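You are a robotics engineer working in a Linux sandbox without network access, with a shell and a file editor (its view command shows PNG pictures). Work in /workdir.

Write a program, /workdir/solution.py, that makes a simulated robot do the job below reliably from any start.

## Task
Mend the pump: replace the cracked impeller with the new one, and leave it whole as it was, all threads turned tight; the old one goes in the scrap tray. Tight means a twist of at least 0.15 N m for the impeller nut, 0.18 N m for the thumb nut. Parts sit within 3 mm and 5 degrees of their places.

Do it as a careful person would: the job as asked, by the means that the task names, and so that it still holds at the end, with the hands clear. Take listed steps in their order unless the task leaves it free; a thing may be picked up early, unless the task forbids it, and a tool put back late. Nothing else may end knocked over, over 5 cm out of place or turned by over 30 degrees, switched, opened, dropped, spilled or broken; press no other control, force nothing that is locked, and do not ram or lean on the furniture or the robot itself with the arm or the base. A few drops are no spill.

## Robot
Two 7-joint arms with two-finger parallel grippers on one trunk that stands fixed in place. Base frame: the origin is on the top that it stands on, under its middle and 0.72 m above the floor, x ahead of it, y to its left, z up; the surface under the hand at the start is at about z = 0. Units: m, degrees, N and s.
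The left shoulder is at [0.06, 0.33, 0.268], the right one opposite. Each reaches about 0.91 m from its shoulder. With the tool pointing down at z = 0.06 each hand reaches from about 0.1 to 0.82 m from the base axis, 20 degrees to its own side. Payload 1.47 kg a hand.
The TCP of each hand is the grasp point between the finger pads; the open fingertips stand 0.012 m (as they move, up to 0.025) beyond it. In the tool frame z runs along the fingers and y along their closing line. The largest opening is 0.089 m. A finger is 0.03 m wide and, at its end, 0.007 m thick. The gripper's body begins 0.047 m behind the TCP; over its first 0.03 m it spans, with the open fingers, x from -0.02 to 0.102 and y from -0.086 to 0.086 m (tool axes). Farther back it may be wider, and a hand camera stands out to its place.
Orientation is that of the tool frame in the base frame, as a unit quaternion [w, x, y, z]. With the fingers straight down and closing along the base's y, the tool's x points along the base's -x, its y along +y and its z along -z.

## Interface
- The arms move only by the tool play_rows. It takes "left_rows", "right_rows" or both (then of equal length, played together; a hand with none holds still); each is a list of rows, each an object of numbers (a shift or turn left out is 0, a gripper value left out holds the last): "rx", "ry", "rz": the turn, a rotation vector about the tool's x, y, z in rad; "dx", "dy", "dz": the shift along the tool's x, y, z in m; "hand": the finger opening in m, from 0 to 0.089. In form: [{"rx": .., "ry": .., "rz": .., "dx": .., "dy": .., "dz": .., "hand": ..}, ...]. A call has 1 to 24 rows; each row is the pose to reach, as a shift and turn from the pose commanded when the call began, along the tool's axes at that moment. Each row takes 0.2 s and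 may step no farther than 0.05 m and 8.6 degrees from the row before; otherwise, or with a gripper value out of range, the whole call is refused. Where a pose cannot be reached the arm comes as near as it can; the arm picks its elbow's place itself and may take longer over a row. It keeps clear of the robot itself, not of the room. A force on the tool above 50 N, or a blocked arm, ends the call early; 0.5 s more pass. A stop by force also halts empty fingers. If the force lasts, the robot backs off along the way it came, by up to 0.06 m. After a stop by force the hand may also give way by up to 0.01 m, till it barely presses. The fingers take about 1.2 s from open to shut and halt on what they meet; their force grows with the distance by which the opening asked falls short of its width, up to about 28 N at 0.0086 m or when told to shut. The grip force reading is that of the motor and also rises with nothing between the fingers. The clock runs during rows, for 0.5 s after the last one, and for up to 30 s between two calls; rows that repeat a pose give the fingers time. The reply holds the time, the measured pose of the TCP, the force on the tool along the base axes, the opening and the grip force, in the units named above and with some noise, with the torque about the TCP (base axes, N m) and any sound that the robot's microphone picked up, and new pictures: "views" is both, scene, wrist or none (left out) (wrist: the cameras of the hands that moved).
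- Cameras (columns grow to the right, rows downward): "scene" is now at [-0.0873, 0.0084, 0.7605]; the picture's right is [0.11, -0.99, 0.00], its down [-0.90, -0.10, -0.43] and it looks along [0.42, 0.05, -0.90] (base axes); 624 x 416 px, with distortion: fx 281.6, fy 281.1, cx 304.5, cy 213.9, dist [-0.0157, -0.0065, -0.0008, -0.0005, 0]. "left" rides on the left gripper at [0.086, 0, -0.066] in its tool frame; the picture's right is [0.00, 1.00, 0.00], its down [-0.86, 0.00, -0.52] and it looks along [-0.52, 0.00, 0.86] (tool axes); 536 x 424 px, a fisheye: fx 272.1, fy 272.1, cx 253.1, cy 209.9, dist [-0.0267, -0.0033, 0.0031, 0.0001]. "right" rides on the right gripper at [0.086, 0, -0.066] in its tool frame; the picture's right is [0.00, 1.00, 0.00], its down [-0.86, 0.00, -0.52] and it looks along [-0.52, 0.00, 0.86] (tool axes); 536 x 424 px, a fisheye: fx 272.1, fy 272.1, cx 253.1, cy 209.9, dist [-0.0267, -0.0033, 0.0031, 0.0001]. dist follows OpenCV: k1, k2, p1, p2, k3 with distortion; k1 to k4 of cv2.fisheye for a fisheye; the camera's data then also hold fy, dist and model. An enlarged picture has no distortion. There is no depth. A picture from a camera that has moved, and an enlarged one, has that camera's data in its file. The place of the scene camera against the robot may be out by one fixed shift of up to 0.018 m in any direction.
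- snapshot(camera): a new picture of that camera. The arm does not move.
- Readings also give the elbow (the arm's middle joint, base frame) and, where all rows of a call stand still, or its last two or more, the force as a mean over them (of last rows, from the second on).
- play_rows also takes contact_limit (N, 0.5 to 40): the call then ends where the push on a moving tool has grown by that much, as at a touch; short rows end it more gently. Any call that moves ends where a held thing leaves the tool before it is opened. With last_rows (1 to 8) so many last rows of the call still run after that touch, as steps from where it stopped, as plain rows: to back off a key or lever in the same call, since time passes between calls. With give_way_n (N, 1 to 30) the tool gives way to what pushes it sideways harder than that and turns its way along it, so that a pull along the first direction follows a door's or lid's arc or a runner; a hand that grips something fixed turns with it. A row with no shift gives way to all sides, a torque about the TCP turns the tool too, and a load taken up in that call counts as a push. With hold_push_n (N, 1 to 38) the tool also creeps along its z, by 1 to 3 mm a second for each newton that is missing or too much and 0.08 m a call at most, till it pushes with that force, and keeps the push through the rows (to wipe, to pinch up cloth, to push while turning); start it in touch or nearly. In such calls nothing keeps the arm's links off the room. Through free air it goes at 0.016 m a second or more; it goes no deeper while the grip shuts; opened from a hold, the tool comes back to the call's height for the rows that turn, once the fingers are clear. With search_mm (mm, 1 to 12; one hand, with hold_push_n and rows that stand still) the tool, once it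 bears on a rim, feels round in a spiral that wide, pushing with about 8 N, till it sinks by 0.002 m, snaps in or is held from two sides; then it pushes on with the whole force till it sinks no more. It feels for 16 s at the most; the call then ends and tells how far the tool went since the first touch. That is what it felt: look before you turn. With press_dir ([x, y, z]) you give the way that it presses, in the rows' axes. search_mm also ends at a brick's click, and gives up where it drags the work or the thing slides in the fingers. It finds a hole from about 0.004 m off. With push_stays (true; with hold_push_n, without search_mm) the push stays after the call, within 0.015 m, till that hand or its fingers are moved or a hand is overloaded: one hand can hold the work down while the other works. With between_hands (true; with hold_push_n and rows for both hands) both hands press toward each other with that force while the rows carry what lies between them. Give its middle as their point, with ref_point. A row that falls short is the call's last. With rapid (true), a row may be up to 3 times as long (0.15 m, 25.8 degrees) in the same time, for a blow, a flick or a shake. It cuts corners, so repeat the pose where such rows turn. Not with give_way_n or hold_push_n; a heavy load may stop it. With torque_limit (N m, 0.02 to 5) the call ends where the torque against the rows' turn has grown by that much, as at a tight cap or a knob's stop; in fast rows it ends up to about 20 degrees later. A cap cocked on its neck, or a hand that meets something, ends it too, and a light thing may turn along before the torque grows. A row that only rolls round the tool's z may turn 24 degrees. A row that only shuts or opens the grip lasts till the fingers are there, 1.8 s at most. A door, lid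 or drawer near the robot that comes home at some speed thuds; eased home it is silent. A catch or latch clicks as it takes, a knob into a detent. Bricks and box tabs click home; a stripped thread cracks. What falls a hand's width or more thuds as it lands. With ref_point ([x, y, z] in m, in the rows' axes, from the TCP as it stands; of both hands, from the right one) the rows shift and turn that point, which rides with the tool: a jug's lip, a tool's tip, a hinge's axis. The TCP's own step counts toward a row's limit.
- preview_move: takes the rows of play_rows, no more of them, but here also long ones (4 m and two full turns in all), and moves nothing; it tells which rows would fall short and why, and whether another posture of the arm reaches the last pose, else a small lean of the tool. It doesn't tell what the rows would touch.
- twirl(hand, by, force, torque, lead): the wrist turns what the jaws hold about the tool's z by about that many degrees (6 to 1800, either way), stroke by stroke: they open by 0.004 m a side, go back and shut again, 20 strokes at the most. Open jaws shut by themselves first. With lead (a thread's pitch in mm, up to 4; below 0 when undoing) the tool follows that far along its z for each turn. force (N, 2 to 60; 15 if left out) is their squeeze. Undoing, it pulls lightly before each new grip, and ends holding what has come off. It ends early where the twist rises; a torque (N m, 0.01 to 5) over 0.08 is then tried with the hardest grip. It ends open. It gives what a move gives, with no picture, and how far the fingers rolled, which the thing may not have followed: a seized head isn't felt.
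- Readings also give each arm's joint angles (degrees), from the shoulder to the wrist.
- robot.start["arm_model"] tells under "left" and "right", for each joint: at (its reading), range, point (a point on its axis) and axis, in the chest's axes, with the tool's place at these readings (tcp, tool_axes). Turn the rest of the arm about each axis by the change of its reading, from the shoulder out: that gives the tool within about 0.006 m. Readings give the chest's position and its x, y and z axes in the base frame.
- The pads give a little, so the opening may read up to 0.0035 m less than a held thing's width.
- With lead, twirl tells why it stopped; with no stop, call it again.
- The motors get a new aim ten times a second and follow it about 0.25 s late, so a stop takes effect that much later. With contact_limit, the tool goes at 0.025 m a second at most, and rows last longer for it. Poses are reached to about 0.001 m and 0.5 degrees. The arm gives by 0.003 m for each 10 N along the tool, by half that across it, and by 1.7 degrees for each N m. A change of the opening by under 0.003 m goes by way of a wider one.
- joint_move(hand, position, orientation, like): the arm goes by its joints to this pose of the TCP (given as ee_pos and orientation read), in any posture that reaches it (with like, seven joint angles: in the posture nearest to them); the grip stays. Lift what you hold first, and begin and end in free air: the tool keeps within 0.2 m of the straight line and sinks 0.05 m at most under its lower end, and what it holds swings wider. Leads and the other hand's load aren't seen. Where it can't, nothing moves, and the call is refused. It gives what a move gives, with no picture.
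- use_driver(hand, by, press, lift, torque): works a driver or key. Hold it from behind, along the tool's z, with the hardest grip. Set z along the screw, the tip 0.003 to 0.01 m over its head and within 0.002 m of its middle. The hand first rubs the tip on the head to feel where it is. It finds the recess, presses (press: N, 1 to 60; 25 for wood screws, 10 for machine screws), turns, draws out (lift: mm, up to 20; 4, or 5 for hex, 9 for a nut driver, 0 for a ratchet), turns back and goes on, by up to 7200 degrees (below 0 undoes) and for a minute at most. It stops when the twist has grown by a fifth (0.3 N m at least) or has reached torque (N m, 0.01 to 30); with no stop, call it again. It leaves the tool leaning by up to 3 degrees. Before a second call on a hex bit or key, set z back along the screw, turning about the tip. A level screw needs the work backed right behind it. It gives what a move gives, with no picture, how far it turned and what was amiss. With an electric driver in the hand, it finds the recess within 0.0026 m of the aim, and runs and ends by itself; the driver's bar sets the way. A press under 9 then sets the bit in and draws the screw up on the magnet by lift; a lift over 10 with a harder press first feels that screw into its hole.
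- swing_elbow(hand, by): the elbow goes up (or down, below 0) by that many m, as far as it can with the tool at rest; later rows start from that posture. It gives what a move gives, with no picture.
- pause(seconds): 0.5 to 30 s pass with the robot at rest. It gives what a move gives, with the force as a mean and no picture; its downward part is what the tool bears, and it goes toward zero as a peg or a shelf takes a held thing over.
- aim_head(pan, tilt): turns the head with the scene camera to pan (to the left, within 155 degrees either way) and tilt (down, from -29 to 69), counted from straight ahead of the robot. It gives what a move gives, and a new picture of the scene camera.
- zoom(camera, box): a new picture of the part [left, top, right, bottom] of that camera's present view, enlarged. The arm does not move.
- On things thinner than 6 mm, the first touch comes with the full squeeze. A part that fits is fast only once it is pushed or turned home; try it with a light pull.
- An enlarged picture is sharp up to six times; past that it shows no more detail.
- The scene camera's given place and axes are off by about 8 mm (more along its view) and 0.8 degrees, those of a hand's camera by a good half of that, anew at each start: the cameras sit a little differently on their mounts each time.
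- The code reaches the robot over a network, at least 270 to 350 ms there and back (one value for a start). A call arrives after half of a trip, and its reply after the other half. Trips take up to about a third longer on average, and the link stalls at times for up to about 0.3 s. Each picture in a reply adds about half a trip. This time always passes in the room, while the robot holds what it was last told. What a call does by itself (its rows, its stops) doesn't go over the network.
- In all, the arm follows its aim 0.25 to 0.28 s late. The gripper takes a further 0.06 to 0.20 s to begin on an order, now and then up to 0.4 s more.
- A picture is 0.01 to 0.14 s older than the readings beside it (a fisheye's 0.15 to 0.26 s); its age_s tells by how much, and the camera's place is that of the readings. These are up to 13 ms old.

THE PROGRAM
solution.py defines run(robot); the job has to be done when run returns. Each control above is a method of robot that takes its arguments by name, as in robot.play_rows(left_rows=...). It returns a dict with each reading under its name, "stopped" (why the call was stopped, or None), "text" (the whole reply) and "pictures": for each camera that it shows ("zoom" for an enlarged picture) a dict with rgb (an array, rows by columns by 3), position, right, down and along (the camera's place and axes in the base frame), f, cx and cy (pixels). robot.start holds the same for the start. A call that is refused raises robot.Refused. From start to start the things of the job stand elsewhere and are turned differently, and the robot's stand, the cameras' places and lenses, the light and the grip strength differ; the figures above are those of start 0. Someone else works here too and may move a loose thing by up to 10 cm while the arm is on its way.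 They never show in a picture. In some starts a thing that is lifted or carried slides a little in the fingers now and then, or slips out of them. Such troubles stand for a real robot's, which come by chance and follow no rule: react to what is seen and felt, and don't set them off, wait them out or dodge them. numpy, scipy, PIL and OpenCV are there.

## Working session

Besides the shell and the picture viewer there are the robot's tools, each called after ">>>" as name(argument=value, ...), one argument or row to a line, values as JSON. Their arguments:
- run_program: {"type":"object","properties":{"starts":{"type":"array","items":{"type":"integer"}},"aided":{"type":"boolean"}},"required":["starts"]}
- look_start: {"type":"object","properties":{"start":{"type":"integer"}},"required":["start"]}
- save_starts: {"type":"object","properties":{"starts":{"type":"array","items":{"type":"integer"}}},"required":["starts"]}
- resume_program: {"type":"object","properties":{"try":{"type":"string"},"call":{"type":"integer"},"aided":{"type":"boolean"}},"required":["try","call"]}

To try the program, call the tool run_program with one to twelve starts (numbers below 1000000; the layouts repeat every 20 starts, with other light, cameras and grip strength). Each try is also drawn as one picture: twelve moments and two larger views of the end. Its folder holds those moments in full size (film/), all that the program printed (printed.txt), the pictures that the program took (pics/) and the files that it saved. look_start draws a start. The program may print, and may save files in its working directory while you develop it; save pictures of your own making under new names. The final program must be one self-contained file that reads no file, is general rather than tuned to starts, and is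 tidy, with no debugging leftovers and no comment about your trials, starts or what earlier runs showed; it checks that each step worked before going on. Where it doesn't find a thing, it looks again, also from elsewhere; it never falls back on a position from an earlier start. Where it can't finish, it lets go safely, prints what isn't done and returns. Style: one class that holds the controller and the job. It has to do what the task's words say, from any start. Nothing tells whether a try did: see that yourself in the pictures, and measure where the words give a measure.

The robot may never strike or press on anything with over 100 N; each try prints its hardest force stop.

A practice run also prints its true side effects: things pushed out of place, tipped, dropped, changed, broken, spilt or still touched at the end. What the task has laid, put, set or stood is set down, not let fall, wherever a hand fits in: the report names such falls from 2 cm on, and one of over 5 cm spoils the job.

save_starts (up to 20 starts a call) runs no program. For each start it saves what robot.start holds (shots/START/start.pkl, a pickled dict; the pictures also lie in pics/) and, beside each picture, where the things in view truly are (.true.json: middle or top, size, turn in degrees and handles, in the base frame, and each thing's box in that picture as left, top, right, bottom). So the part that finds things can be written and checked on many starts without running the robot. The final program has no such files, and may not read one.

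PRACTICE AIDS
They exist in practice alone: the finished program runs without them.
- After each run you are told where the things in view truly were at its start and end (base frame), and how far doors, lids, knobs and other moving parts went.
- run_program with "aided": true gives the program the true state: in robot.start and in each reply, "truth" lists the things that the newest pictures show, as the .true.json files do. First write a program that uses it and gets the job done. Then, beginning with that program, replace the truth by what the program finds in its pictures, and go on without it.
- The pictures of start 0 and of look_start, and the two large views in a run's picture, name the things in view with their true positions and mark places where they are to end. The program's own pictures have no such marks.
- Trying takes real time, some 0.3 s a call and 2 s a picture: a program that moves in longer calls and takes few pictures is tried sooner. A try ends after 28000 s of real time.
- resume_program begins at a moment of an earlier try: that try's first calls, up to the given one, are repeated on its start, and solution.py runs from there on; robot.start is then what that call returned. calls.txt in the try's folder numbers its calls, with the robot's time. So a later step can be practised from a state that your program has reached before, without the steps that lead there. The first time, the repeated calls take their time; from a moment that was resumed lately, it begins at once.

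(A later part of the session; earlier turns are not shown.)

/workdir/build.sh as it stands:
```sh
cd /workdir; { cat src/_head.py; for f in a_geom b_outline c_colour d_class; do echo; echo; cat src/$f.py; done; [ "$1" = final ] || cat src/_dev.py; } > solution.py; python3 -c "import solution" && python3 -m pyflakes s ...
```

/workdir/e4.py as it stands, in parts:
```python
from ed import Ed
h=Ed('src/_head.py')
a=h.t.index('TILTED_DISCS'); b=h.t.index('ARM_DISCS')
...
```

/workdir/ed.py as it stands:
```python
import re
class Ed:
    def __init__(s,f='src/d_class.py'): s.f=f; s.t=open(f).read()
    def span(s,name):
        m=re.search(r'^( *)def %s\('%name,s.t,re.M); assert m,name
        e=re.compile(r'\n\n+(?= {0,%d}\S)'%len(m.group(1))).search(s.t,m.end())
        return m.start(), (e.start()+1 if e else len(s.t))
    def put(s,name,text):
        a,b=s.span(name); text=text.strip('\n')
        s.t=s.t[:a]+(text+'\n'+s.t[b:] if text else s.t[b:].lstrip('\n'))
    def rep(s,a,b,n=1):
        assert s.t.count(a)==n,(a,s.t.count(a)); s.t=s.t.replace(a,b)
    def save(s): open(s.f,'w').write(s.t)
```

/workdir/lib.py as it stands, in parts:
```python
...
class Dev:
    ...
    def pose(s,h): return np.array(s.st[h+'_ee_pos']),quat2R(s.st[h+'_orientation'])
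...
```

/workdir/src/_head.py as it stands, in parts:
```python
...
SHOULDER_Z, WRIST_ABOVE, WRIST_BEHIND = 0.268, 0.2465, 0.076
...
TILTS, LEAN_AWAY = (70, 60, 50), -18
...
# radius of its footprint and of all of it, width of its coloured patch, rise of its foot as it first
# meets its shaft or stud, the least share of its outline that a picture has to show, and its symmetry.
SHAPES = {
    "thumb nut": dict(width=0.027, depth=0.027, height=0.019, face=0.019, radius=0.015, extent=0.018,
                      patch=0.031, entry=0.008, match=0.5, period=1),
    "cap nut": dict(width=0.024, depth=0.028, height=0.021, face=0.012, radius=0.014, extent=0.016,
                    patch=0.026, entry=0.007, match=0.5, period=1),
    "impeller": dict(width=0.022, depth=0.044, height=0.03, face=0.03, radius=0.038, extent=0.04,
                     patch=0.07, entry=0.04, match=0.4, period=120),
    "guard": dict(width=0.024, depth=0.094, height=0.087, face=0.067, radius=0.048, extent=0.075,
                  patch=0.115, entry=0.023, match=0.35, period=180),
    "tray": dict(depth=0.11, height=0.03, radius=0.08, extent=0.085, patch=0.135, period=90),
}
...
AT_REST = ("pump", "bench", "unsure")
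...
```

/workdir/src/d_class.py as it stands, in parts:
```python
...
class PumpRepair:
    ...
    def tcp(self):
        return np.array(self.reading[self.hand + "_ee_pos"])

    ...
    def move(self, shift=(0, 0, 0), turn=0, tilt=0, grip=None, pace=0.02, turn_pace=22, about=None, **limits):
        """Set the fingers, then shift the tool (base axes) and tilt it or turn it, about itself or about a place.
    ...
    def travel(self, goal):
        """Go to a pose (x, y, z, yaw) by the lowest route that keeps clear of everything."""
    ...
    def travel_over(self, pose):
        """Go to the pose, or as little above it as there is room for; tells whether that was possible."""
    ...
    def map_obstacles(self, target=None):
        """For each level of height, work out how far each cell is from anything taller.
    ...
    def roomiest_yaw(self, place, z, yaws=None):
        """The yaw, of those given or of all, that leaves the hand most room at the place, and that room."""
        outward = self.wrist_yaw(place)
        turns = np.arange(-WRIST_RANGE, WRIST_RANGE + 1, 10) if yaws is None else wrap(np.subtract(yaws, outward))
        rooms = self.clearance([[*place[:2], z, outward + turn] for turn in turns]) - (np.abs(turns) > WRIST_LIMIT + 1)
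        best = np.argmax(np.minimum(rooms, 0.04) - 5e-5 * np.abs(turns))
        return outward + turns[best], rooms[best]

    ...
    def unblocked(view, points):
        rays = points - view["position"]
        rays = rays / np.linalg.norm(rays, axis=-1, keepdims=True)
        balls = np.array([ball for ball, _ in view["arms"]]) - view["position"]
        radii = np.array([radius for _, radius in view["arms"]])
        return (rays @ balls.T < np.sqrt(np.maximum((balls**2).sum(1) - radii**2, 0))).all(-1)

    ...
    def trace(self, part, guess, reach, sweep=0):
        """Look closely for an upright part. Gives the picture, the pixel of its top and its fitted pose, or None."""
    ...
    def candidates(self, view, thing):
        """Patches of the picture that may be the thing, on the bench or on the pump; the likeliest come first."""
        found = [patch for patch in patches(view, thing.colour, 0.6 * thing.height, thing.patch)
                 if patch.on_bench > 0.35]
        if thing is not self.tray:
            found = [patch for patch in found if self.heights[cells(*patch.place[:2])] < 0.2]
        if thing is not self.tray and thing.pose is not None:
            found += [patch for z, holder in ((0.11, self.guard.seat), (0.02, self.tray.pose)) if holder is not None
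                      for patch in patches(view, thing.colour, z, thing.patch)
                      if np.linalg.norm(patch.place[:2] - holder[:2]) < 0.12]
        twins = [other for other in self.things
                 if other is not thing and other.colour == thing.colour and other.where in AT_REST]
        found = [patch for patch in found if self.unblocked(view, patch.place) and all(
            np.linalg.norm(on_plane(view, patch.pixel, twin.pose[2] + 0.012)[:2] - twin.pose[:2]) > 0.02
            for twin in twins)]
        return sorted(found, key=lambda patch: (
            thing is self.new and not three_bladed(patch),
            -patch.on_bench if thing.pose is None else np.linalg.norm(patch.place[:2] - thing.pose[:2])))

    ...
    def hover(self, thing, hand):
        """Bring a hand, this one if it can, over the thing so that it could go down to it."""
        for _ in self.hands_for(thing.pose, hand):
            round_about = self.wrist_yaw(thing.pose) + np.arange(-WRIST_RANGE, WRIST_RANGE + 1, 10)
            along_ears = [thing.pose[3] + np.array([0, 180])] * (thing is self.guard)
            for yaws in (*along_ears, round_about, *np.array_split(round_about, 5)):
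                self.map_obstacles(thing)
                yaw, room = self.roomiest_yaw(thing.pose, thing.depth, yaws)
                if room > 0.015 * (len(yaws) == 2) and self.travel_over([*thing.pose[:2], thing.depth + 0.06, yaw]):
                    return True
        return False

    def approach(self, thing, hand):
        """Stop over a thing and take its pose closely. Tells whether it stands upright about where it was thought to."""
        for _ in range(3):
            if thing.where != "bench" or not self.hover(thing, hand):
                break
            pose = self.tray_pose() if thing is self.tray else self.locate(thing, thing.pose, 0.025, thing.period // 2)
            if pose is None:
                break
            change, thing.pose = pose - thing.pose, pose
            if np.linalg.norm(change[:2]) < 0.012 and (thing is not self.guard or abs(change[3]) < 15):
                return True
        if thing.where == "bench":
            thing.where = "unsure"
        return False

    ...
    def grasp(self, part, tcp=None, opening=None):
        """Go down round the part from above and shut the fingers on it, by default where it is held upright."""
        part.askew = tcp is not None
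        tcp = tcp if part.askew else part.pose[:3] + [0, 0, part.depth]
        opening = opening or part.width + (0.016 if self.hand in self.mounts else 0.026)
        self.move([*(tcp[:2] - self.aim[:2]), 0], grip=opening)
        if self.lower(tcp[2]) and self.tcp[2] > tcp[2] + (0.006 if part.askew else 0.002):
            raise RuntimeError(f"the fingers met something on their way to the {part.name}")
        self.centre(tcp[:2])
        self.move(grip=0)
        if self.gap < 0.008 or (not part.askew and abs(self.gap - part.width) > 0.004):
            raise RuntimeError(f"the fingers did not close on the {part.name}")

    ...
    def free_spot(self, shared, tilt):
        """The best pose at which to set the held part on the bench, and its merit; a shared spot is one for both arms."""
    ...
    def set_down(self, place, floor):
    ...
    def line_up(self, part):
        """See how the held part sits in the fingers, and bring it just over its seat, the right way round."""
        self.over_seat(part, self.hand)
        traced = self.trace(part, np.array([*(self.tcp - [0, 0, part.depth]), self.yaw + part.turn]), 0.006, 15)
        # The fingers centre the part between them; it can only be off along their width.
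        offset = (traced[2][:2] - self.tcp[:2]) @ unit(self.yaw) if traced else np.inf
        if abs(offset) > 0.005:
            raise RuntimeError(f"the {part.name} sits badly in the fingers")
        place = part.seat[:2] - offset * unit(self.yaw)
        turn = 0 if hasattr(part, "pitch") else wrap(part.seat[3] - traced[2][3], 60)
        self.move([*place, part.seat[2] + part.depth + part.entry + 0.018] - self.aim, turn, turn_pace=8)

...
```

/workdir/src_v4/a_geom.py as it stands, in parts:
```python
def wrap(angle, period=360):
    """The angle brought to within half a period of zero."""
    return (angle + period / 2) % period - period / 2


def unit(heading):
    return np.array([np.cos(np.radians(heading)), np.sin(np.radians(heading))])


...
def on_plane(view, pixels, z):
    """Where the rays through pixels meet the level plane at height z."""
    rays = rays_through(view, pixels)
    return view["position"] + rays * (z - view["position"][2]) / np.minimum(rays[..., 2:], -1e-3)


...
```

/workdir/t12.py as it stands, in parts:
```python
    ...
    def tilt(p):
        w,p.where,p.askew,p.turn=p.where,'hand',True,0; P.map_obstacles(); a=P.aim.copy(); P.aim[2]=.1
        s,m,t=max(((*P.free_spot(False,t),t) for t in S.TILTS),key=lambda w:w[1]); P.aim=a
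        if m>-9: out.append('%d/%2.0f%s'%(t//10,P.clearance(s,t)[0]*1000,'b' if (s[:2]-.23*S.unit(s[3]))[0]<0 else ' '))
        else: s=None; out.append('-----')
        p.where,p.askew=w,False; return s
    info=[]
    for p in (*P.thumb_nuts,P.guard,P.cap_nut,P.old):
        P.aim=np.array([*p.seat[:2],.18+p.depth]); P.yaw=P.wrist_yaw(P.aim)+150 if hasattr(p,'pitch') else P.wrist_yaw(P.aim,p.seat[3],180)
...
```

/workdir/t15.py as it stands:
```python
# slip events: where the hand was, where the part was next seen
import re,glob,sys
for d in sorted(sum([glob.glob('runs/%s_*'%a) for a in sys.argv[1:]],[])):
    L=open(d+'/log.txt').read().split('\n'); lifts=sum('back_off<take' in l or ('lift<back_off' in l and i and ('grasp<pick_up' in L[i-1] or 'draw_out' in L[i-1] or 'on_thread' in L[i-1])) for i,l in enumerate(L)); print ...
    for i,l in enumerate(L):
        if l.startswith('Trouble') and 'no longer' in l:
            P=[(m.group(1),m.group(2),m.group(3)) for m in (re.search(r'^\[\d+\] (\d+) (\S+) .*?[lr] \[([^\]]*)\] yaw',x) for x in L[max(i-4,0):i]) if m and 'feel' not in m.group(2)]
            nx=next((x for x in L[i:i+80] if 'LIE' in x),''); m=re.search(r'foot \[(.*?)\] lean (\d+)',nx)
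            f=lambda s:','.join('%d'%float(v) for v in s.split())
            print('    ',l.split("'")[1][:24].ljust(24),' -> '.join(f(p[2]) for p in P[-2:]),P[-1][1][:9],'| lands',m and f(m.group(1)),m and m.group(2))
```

View /workdir/pics/m.png

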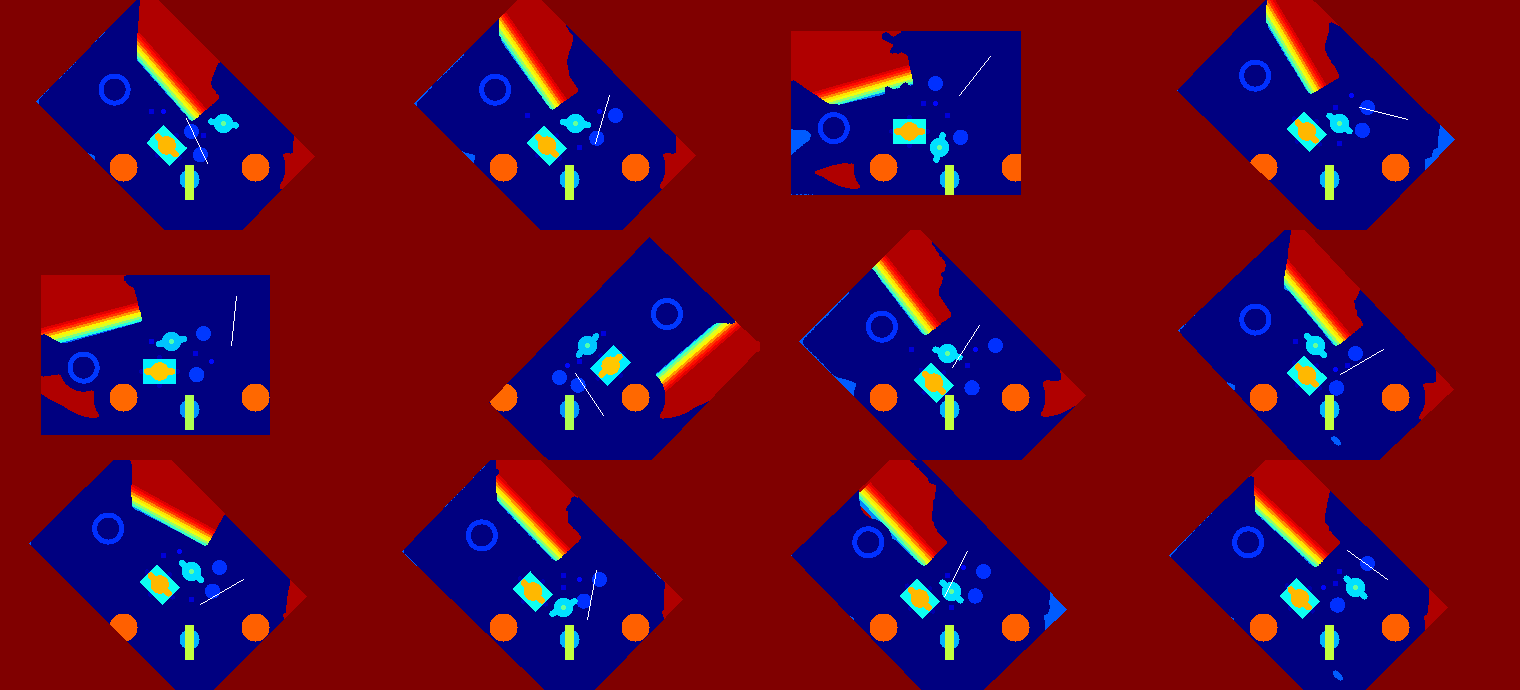

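```bash
cd /workdir && python3 - <<'EOF'
from ed import Ed
e=Ed()
e.rep("self.heights = self.levels = self.room = self.elbow_room = None","self.heights = self.levels = self.room = self.elbow_room = self.tilt_strip = None")
e.rep('''        for spot in self.bad_spots:
            costs += 0.03 * (np.linalg.norm(poses[:, :2] - spot[:2], axis=1) < 0.05)
''','''        for spot in self.bad_spots:
            costs += 0.03 * (np.linalg.norm(poses[:, :2] - spot[:2], axis=1) < 0.05)
        if not tilt:
            costs += 0.015 * (np.linalg.norm(poses[:, None, :2] - self.tilt_strip, axis=2).min(1) < part.extent + 0.07)
''')
e.put('lay_down','''
    def best_spot(self, shared, tilts):
        """The best free spot for the held part over all these tilts: its pose, its merit and the tilt."""
        return max(((*self.free_spot(shared, tilt), tilt) for tilt in tilts), key=lambda way: way[1])

    def lay_down(self, shared=False, tilts=(0,)):
        """Set the held part on a free spot, away from a strip that is kept for standing fallen parts up."""
        self.map_obstacles()
        if self.tilt_strip is None:
            spot = self.best_spot(False, TILTS)[0]
            self.tilt_strip = np.linspace(spot[:2], spot[:2] - WRIST_ABOVE * unit(spot[3]), 8)
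        spot, merit, tilt = self.best_spot(shared, tilts)
        if merit == -np.inf:
            raise RuntimeError("there is no free spot on the bench")
        self.bad_spots.append(spot)
        self.travel(spot + [0, 0, 0 if tilt else 0.04, 0])
        self.move(tilt=tilt)
        self.set_down(spot[:2], 0)
        self.bad_spots.pop()
''')
e.save()
EOF
sed -i 's/        if m>-9: out.append/        if P.tilt_strip is None: P.tilt_strip=np.linspace(s[:2],s[:2]-.2465*S.unit(s[3]),8)\n        if m>-9: out.append/; s/for p in (\*P.thumb_nuts,P.guard,P.cap_nut,P.old):/for p in (*P.thumb_nuts,P.guard,P.cap_nut):/' t12.py
bash build.sh; python3 t12.py '017_*' | cut -c1-200
```

```text
1507 solution.py
start0    6/38  6/42  7/42  ----- 5/ 5  5/ 7  7/42  5/23  5/23  (340,190 r42 z177) (340,130 r20 z157) (240,-110 r37 z224) (380,170 r14 z158) 0.21
start1    7/21  7/21  7/25  6/14  7/20  6/23  7/36  7/31  7/31  (160,-50 r41 z197) (320,210 r38 z143) (280,-30 r45 z264) (420,-130 r29 z278) 0.19
start10   7/35  7/50  7/45  7/40  7/54  7/50  7/60  7/45  7/48  (320,10 r46 z207) (380,130 r44 z157) (160,50 r26 z244) (380,70 r34 z178) 0.18
start12   7/23  7/20  7/45  7/38  7/25  7/38  7/28  7/43  7/43  (340,-150 r44 z137) (380,170 r17 z157) (320,-30 r42 z264) (440,-130 r45 z158) 0.15
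start13   7/41  7/39  7/45  7/50  7/48  7/41  7/82  7/56  7/56  (300,30 r44 z177) (340,190 r45 z157) (380,90 r38 z244) (260,-30 r24 z178) 0.19
start15   7/15  6/22  7/25  5/22  6/29  7/13  7/25  7/15  7/15  (240,-50 r46 z177) (380,-170 r48 z177) (320,-90 r26 z264) (220,10 r27 z138) 0.20
start17   7/45  7/33  7/27  7/15  7/25  7/15  7/27  7/32  7/32  (200,-90 r39 z157) (300,190 r42 z145) (280,-10 r44 z264) (280,130 r25 z178) 0.16
start18   7/15  6/42  7/41  6/42  7/27  6/42  7/41  6/42  6/42  (340,150 r46 z177) (320,210 r29 z143) (320,70 r22 z264) (220,-70 r38 z158) 0.15
start3    7/19  7/25  7/39  7/19  7/25  7/26  7/25  7/25  7/25  (400,70 r36 z197) (460,110 r34 z207) (360,-170 r45 z204) (400,130 r17 z178) 0.20
start4    7/30  7/43  7/31  7/43  7/48  7/43  7/54  7/33  7/39  (260,30 r45 z177) (320,30 r31 z177) (360,130 r12 z264) (340,-30 r34 z158) 0.19
start7    7/12  7/18  7/37  7/29  7/40  7/29  7/28  7/24  7/30  (320,-130 r47 z137) (400,-130 r55 z137) (260,-10 r43 z244) (460,-90 r44 z258) 0.17
start8    7/15  7/31  7/28  7/18  6/20  6/14  7/28  7/45  7/35  (280,-30 r48 z177) (340,-50 r30 z137) (260,-130 r40 z184) (260,30 r19 z198) 0.18
```

View /workdir/pics/m.png

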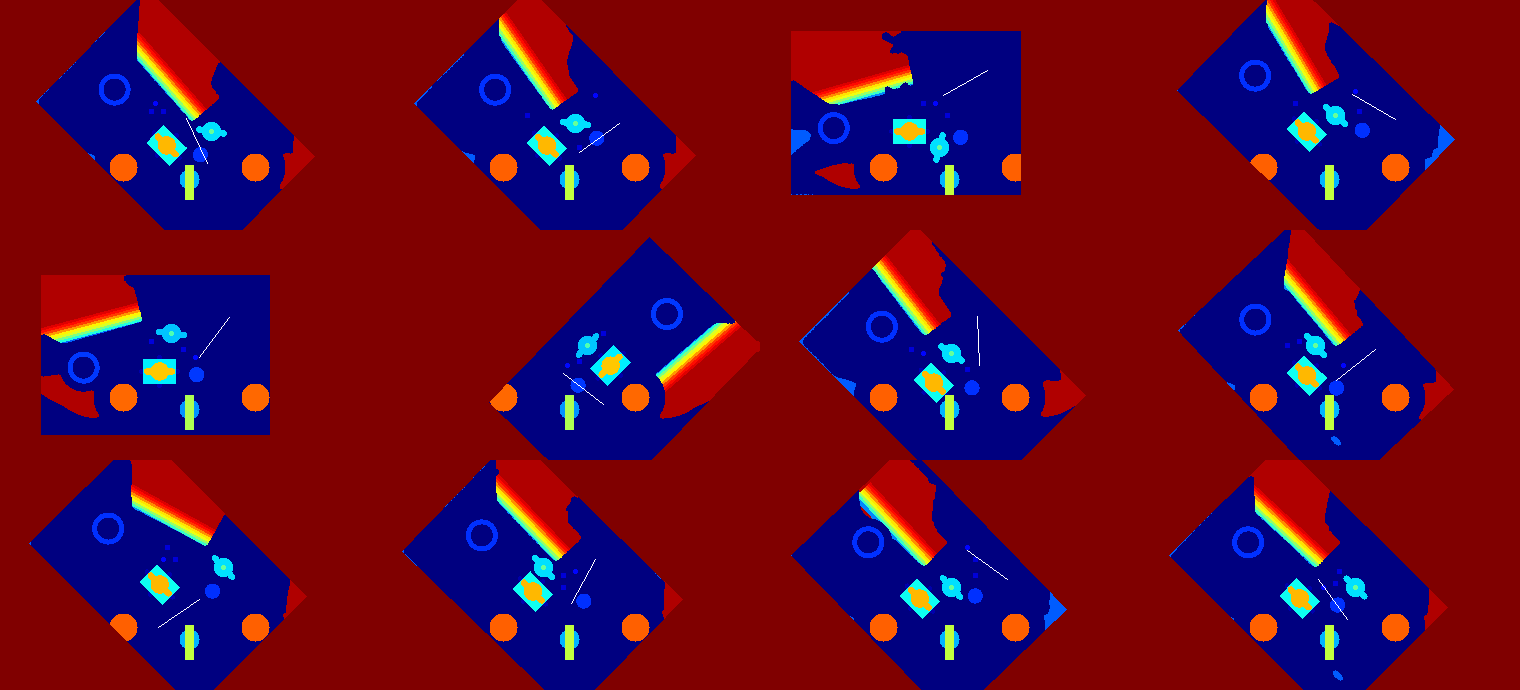

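```bash
cd /workdir && python3 - <<'EOF'
from ed import Ed
e=Ed()
e.rep(" = self.tilt_strip = None"," = None")
e.rep('''        if not tilt:
            costs += 0.015 * (np.linalg.norm(poses[:, None, :2] - self.tilt_strip, axis=2).min(1) < part.extent + 0.07)
''','')
e.put('best_spot','')
old=Ed('src_v4/d_class.py'); a,b=old.span('lay_down'); e.put('lay_down',old.t[a:b])
e.save()
EOF
sed -i '/P.tilt_strip/d' t12.py; diff src/d_class.py src_v4/d_class.py; bash lf.sh 017_start12 322 385 170 | grep -v "JM<travel"; python3 t15.py 017
```

```text
20,24d19
< def depth_inside(mask):
<     """How far each cell of the map is from the nearest one outside the mask."""
<     return cv2.distanceTransform(mask.astype(np.uint8), cv2.DIST_L2, 5) * CELL
< 
< 
72c67
<         self.heights = self.levels = self.room = self.elbow_room = None
---
>         self.heights = self.levels = self.room = None
413,414c408,409
<         self.room = np.array([depth_inside(heights <= level) for level in self.levels])
<         self.elbow_room = depth_inside((heights < WALL) | NO_WALL)
---
>         self.room = np.array([cv2.distanceTransform((heights <= level).astype(np.uint8), cv2.DIST_L2, 5)
>                               for level in self.levels]) * CELL
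417c412
<         """The sideways room left round the hand, its arm and its load at each pose (x, y, z, yaw)."""
---
>         """The sideways room left round the hand, its wrist and its load at each pose (x, y, z, yaw)."""
430,431c425,426
<         wrists, base = places - WRIST_ABOVE * back * yaws, complex(*BASES[hand or self.hand])
<         outward = np.exp(1j * np.angle(wrists - base))
---
>         wrists = places - WRIST_ABOVE * back * yaws
>         outward = np.exp(1j * np.angle(wrists - complex(*BASES[hand or self.hand])))
438,442c433
<         # A folded arm's elbow stands out behind its base, or behind the hand if that is tilted.
<         reach = np.abs(wrists - base)
<         elbows = base - (0.26 * yaws * (reach < 0.31) if tilt > 0 else outward * np.maximum(0.41 - reach, 0))
<         from_walls = self.elbow_room[cells(elbows.real, elbows.imag)] - 0.085
<         return np.hstack([rooms, from_mast[:, :-len(ARM_DISCS)], from_walls]).min(1)
---
>         return np.minimum(rooms.min(1), from_mast[:, :-len(ARM_DISCS)].min(1))
868c859
<             rooms[np.abs(np.linalg.norm(wrists - self.base, axis=1) - 0.42) > 0.16] = -1
---
>             rooms[np.abs(np.linalg.norm(wrists - self.base, axis=1) - 0.4) > 0.18] = -1
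[322] 779 lift<back_off 4 g0.045 [0. 0. -40. -0.] r [195.7 69.7 206.] yaw 94 F [-0.2,-0.2,-0.1] gap 45.3 
 FIT 33 thumb nut at [195.5 69.2 140.6] d [-0.3 0.2 0.6] [45. 0.3 0.2] q 0.93
Done: fit the near thumb nut
STEP fit the far thumb nut call 323
 FIT 34 thumb nut at [358.8 -28.8 -0.] d [-0.5 0.2 -0.] [24.7 1.4 0.3] q 0.91
[328] 787 grasp<pick_up 2 g0.043 [-0.1 -0.5 0. -0.] r [359.1 -28.5 87.] yaw 85 F [0.4,0.1,0.1] gap 43.6 
[329] 790 lift<lower CL: 5,12 [0. 0. 60. -0.] r [358.5 -30.2 26.7] yaw 85 F [0.2,0.5,0.3] gap 43.4 
[330] 791 centre<grasp 1 [0.7 0.2 0. -0.] r [359. -28.8 26.7] yaw 85 F [-0.6,0.0,-0.6] gap 43.4 
[331] 793 grasp<pick_up 1 g0 [0. 0. 0. -0.] r [359. -28.8 26.7] yaw 85 F [0.1,-0.8,1.4] gap 28.0 
[332] 794 lift<back_off 2 [0. 0. -20. -0.] r [359.5 -29.8 46.5] yaw 85 F [-0.7,-0.1,-0.9] gap 28.0 
[335] 800 feel<check_hold<swing_to r [313.9 112.9 195.9] yaw -178 F [-0.5,0.8,0.1] gap 0.1 
Trouble in fit the far thumb nut: the far thumb nut is no longer between the fingers
[336] 802 lift<back_off 1 g0.045 [0. 0. 0. -0.] r [313.9 112.9 195.9] yaw -178 F [0.1,0.3,0.2] gap 45.0 
[339] 809 joint_raise_arms<use r [239.9 -116.3 985.5] yaw 52 F [-0.2,0.5,0.5] gap 45.0 q [46 1 5 7 -1 81 0] 
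[340] 812 JM<use l [304.1 38.7 420.] yaw -50 F [0.9,-1.4,0.2] gap 39.6 q [48 -16 0 102 0 94 0] 
 LIE 1 thumb nut 2 foot [518.5 375.8 -17.5] lean 55 head 36 q 0.41 [([0.24,0.113,0.12],0),([0.339,0.079,0.01],180),([0.196,0.069,0.149],0)]
[353] 839 joint_raise_arms<use l [239.7 116. 985.1] yaw 155 F [0.0,-0.1,0.3] gap 70.3 q [48 2 4 5 -3 82 0] 
[354] 842 JM<use r [303.6 -39.2 419.6] yaw 50 F [0.5,-0.7,0.8] gap 45.0 q [48 -16 1 102 0 94 0] 
 LIE 2 thumb nut 4 foot [338.7 79.4 19.8] lean 180 head -13 q 0.95 [([0.24,0.113,0.12],0),([0.339,0.079,0.01],180),([0.196,0.069,0.149],0)]
[377] 884 grasp<rescue 2 g0.045 [0. -0. 0. -0.] r [338.5 79.3 75.9] yaw -46 F [0.4,0.1,0.2] gap 45.1 
[378] 887 lift<lower CL: 5,10 [0. 0. 48. -0.] r [337.5 79.4 28.1] yaw -46 F [0.0,-0.4,-0.3] gap 45.1 
[379] 888 centre<grasp 1 [0.5 -0.5 0. -0.] r [339. 79.6 28.6] yaw -46 F [-0.3,-0.4,-0.1] gap 45.1 
[380] 890 grasp<rescue 1 g0 [0. 0. 0. -0.] r [339. 79.7 28.5] yaw -46 F [-0.6,-0.5,0.2] gap 27.7 
[381] 892 lift<draw_out CL: 14,6 [0. 0. -30. -0.] r [339.7 79.5 57.8] yaw -46 F [0.2,0.3,-0.6] gap 27.7 
[382] 893 lift<back_off 2 [0. 0. -20. -0.] r [338.9 79.8 77.5] yaw -46 F [0.4,0.3,-0.1] gap 27.7 

017_start0 lifts 16
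     fit the near thumb nut   222,-69,47 -> 221,-69,157 joint_mov | lands 242,-112,19 180
     fit the near thumb nut   280,-171,58 -> 280,-170,58 move<lift | lands 285,-173,19 180
017_start1 lifts 12
017_start10 lifts 11
     fit the impeller nut     420,68,177 -> 284,177,201 joint_mov | lands 393,106,0 0
017_start12 lifts 14
     take off the guard       240,113,196 -> 241,112,278 move<lift | lands 240,113,73 0
     fit the far thumb nut    359,-27,157 -> 311,115,196 joint_mov | lands 518,375,-17 55
017_start13 lifts 10
017_start15 lifts 12
     take off the guard       220,-205,197 -> 220,-205,197 move<lift | lands 218,-206,72 0
017_start17 lifts 11
017_start18 lifts 10
017_start3 lifts 10
017_start4 lifts 10
017_start7 lifts 10
017_start8 lifts 11
```

```bash
cd /workdir && python3 - <<'EOF'
from ed import Ed
e=Ed()
e.rep('''        twins = [other for other in self.things
                 if other is not thing and other.colour == thing.colour and other.where in AT_REST]
        found = [patch for patch in found if self.unblocked(view, patch.place) and all(
            np.linalg.norm(on_plane(view, patch.pixel, twin.pose[2] + 0.012)[:2] - twin.pose[:2]) > 0.02
            for twin in twins)]
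''','''        # The thumb nuts and the cracked impeller are much of one colour.
        alike = self.thumb_nuts + [self.old] * (self.old.where != "pump")
        twins = [other for other in alike if thing in alike and other is not thing and other.where in AT_REST]
        found = [patch for patch in found if self.unblocked(view, patch.place) and all(
            np.linalg.norm(on_plane(view, patch.pixel, twin.pose[2] + 0.012)[:2] - twin.pose[:2]) > twin.extent
            for twin in twins)]
''')
e.rep('''            along_ears = [thing.pose[3] + np.array([0, 180])] * (thing is self.guard)
            for yaws in (*along_ears, round_about, *np.array_split(round_about, 5)):
                self.map_obstacles(thing)
                yaw, room = self.roomiest_yaw(thing.pose, thing.depth, yaws)
                if room > 0.015 * (len(yaws) == 2) and self.travel_over([*thing.pose[:2], thing.depth + 0.06, yaw]):
''','''            square = thing.pose[3] + np.arange(0, 360, thing.grips) if thing.grips else None
            for yaws in (square, round_about, *np.array_split(round_about, 5)):
                self.map_obstacles(thing)
                yaw, room = self.roomiest_yaw(thing.pose, thing.depth, yaws)
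                if room > 0.015 * (yaws is square) and self.travel_over([*thing.pose[:2], thing.depth + 0.06, yaw]):
''')
e.rep('''            if np.linalg.norm(change[:2]) < 0.012 and (thing is not self.guard or abs(change[3]) < 15):
''','''            if np.linalg.norm(change[:2]) < 0.012 and abs(wrap(change[3], thing.grips or 1)) < 12:
''')
e.rep('''        self.move([*(tcp[:2] - self.aim[:2]), 0], grip=opening)
''','''        turn = 0 if part.askew or not part.grips else wrap(part.pose[3] - self.yaw, part.grips)
        self.move([*(tcp[:2] - self.aim[:2]), 0], turn * (abs(turn) < 12), grip=opening, turn_pace=8)
''')
e.rep('''        traced = self.trace(part, np.array([*(self.tcp - [0, 0, part.depth]), self.yaw + part.turn]), 0.006, 15)
''','''        guess = np.array([*(self.tcp - [0, 0, part.depth]), self.yaw + part.turn])
        traced = self.trace(part, guess, 0.006, 15) or self.trace(part, guess, 0.002, 15)
''')
e.save()
e=Ed('src/_head.py')
e.rep('''# meets its shaft or stud, the least share of its outline that a picture has to show, and its symmetry.
''','''# meets its shaft or stud, the least share of its outline that a picture has to show, its symmetry,
# and the turn from one square grip on it to the next (0 where it is round).
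''')
e.rep("match=0.5, period=1)","match=0.5, period=1, grips=0)",2)
e.rep("period=120)","period=120, grips=60)")
e.rep("period=180)","period=180, grips=180)")
e.rep("period=90)","period=90, grips=0)")
e.save()
EOF
python3 - <<'EOF'
from types import SimpleNamespace as N
import numpy as np
a=N(name='a',seat=np.zeros(4)); b=N(name='b',seat=np.zeros(4))
print(b in [a,b])
EOF
grep -h "line_up<slide_on" runs/017*/log.txt | cut -c1-140; grep -h "grasp<pick_up {'rows': '1 g0 " runs/017*/log.txt | awk '{print $NF}' | sort -n | tr '\n' ' '
```

```text
True
[221] 526 move<line_up<slide_on {'rows': '3 gNone [-2.4 -0.  42.   0.7]'} r [168.2 113.  182.7] yaw 14 F [-0.4, 0.0, 0.2] Tz -0.01 gap 25.6 
[280] 671 move<line_up<slide_on {'rows': '4 gNone [-1.5 -0.  66.   0.2]'} r [168.4 113.4 207.9] yaw 45 F [0.1, 0.7, -0.8] Tz -0.02 gap 24.2 
[202] 480 move<line_up<slide_on {'rows': '3 gNone [-0.2  0.  42.   0.1]'} r [168.4 113.3 181.7] yaw 62 F [-0.3, 0.2, -0.1] Tz 0.02 gap 24.8 
[298] 684 move<line_up<slide_on {'rows': '4 gNone [ 0.2  0.  66.  -0.2]'} r [168.7 114.5 207.7] yaw 45 F [-0.7, -0.3, -0.4] Tz -0.01 gap 24.
[209] 494 move<line_up<slide_on {'rows': '3 gNone [-1.7  0.  42.   2. ]'} r [241.6 199.1 181. ] yaw 134 F [0.2, -0.3, 0.1] Tz -0.02 gap 24.7
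[295] 682 move<line_up<slide_on {'rows': '4 gNone [ 0.4  0.  66.  -0.3]'} r [240.4 200.1 206.6] yaw 90 F [-0.4, -0.8, 0.0] Tz -0.01 gap 24.8
[223] 522 move<line_up<slide_on {'rows': '3 gNone [-0.  -0.  42.   1.2]'} r [239.6 112.2 181.2] yaw 45 F [0.6, 0.5, -1.1] Tz -0.04 gap 22.5 
[279] 663 move<line_up<slide_on {'rows': '4 gNone [-0.2 -0.  66.  -0. ]'} r [240.1 113.4 209.3] yaw 45 F [-0.1, -0.5, -1.0] Tz -0.03 gap 24.
[222] 510 move<line_up<slide_on {'rows': '3 gNone [-0.2 -0.  42.   1.5]'} r [190.5 149.1 182. ] yaw 91 F [-0.2, -0.1, -0.9] Tz -0.01 gap 21.
[278] 650 move<line_up<slide_on {'rows': '4 gNone [ 0.4  0.  66.  -0. ]'} r [191.  150.7 207.6] yaw 90 F [0.2, 0.2, -0.7] Tz -0.04 gap 24.5 
[336] 747 move<line_up<slide_on {'rows': '3 gNone [ 0.8  0.  42.   0.2]'} l [ 218.6 -205.2  181.5] yaw -13 F [0.5, 0.2, -0.2] Tz 0.01 gap 25
[393] 886 move<line_up<slide_on {'rows': '4 gNone [ 1.3 -0.  66.  -0.3]'} l [ 220.5 -205.7  208. ] yaw -46 F [0.3, 0.4, -0.2] Tz -0.01 gap 2
[238] 542 move<line_up<slide_on {'rows': '3 gNone [-1.6  0.  42.  -0.2]'} r [132.9  78.6 182.4] yaw -5 F [0.7, 0.0, 0.6] Tz -0.01 gap 24.1  
[288] 618 move<line_up<slide_on {'rows': '3 gNone [-3.   0.  42.  -3.7]'} r [131.1  79.3 181.7] yaw -14 F [1.1, 0.0, -0.6] Tz 0.03 gap 22.1 
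[345] 760 move<line_up<slide_on {'rows': '4 gNone [ 0.9 -0.  66.   0.4]'} r [134.8  79.7 208.3] yaw 45 F [0.2, 0.2, -1.2] Tz 0.0 gap 24.5  
[206] 477 move<line_up<slide_on {'rows': '3 gNone [-0.9  0.  42.   0.1]'} r [171.3 111.1 180.9] yaw -4 F [-0.4, 0.1, -0.6] Tz 0.01 gap 24.3 
[266] 618 move<line_up<slide_on {'rows': '4 gNone [ 0.7 -0.  66.   0. ]'} r [172.5 112.8 207.8] yaw 45 F [0.5, 0.0, -0.6] Tz -0.02 gap 24.3 
[206] 482 move<line_up<slide_on {'rows': '3 gNone [-1.1 -0.  42.   0.8]'} r [273.9 146.8 181.1] yaw 10 F [0.3, 0.0, -0.2] Tz 0.02 gap 25.4  
[265] 627 move<line_up<slide_on {'rows': '4 gNone [-0.2  0.  66.   0.1]'} r [273.5 149.5 209.6] yaw 45 F [-0.6, 0.8, -0.6] Tz 0.0 gap 24.5  
[199] 476 move<line_up<slide_on {'rows': '3 gNone [-2.9  0.  42.  -8.6]'} r [237.4 182.6 182.8] yaw -16 F [0.9, 0.1, -0.6] Tz -0.03 gap 22.4
[260] 634 move<line_up<slide_on {'rows': '4 gNone [ 0.7 -0.  66.  -0.2]'} r [239.4 184.8 208.1] yaw 33 F [-0.1, 0.5, -0.9] Tz 0.01 gap 24.8 
[201] 476 move<line_up<slide_on {'rows': '3 gNone [-0.7  0.  42.  -1.6]'} r [204.6 148.7 181.6] yaw 81 F [-0.1, 1.2, -0.6] Tz 0.02 gap 25.2 
[258] 619 move<line_up<slide_on {'rows': '4 gNone [-0.4  0.  66.   0.2]'} r [204.5 148.2 208.6] yaw 45 F [-0.5, -1.2, -0.8] Tz 0.01 gap 24.2
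[196] 472 move<line_up<slide_on {'rows': '3 gNone [ 0.9 -0.  42.  -1.6]'} r [206.  149.1 182.3] yaw 46 F [0.7, -0.7, 0.3] Tz 0.01 gap 21.8  
[267] 644 move<line_up<slide_on {'rows': '4 gNone [ 0.4 -0.  66.   0.1]'} r [205.8 149.9 208.1] yaw 45 F [-0.6, -0.1, -0.9] Tz 0.01 gap 24.6
0.1 2'] 2'] 21.8 21.8 22.1 22.5 23.7 24.0 24.1 24.1 24.2 24.2 24.2 24.3 24.3 24.3 24.4 24.4 24.4 24.4 24.4 24.5 24.5 24.5 24.5 24.5 24.6 24.6 24.6 24.7 24.7 24.8 24.8 24.8 24.8 24.8 24.9 25.0 25.1 25.2 25.2 25.4 25.4 25.6 26.6 26.7 27.1 27.1 27.2 27.3 27.3 27.3 27.4 27.5 27.6 27.6 27.7 27.8 27.8 27.9 27.9 28.0 28.0 28.0 28.1 28.1 28.2 28.2 
```

```bash
cd /workdir && sed -i 's/"impeller": dict(width=0.022,/"impeller": dict(width=0.023,/' src/_head.py && bash build.sh && (time timeout 570 python3 sim.py 0 1 '017_*' '016_start[25]' '016_start1[14]' '015_start[69]' '015_start1[69]') 2>&1 | cut -c1-200
```

```text
1502 solution.py
015_start16 0 OK 61 z0.32 [300, 300, 300] {}
015_start19 100 OK 52 z0.27 [300, 300, 300] {}
015_start6 200 OK 60 z0.27 [300, 300, 300] {}
015_start9 300 OK 45 z0.27 [300, 300, 300] {}
016_start11 400 OK 54 z0.32 [300, 300, 300] {}
016_start14 500 OK 64 z0.27 [210, 300, 300] {}
016_start2 600 OK 53 z0.27 [300, 300, 300] {}
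016_start5 700 OK 51 z0.27 [300, 300, 300] {}
017_start0 800 OK 55 z0.30 [300, 300, 300] {}
017_start1 900 OK 53 z0.27 [300, 300, 300] {}
017_start10 1000 OK 56 z0.27 [300, 300, 300] {}
017_start12 1100 OK 49 z0.27 [300, 300, 300] {}
017_start13 1200 OK 58 z0.27 [300, 300, 300] {}
017_start15 1300 OK 68 z0.27 [300, 300, 300] {}
017_start17 1400 OK 55 z0.27 [100, 300, 300] {}
017_start18 1500 OK 55 z0.27 [300, 300, 300] {}
017_start3 1600 OK 50 z0.27 [300, 300, 300] {}
017_start4 1700 OK 51 z0.27 [300, 300, 300] {}
017_start7 1800 OK 54 z0.27 [300, 300, 300] {}
017_start8 1900 OK 48 z0.27 [300, 300, 300] {}
20 of 20 drops 0

real	1m30.007s
user	2m52.014s
sys	0m3.108s
```

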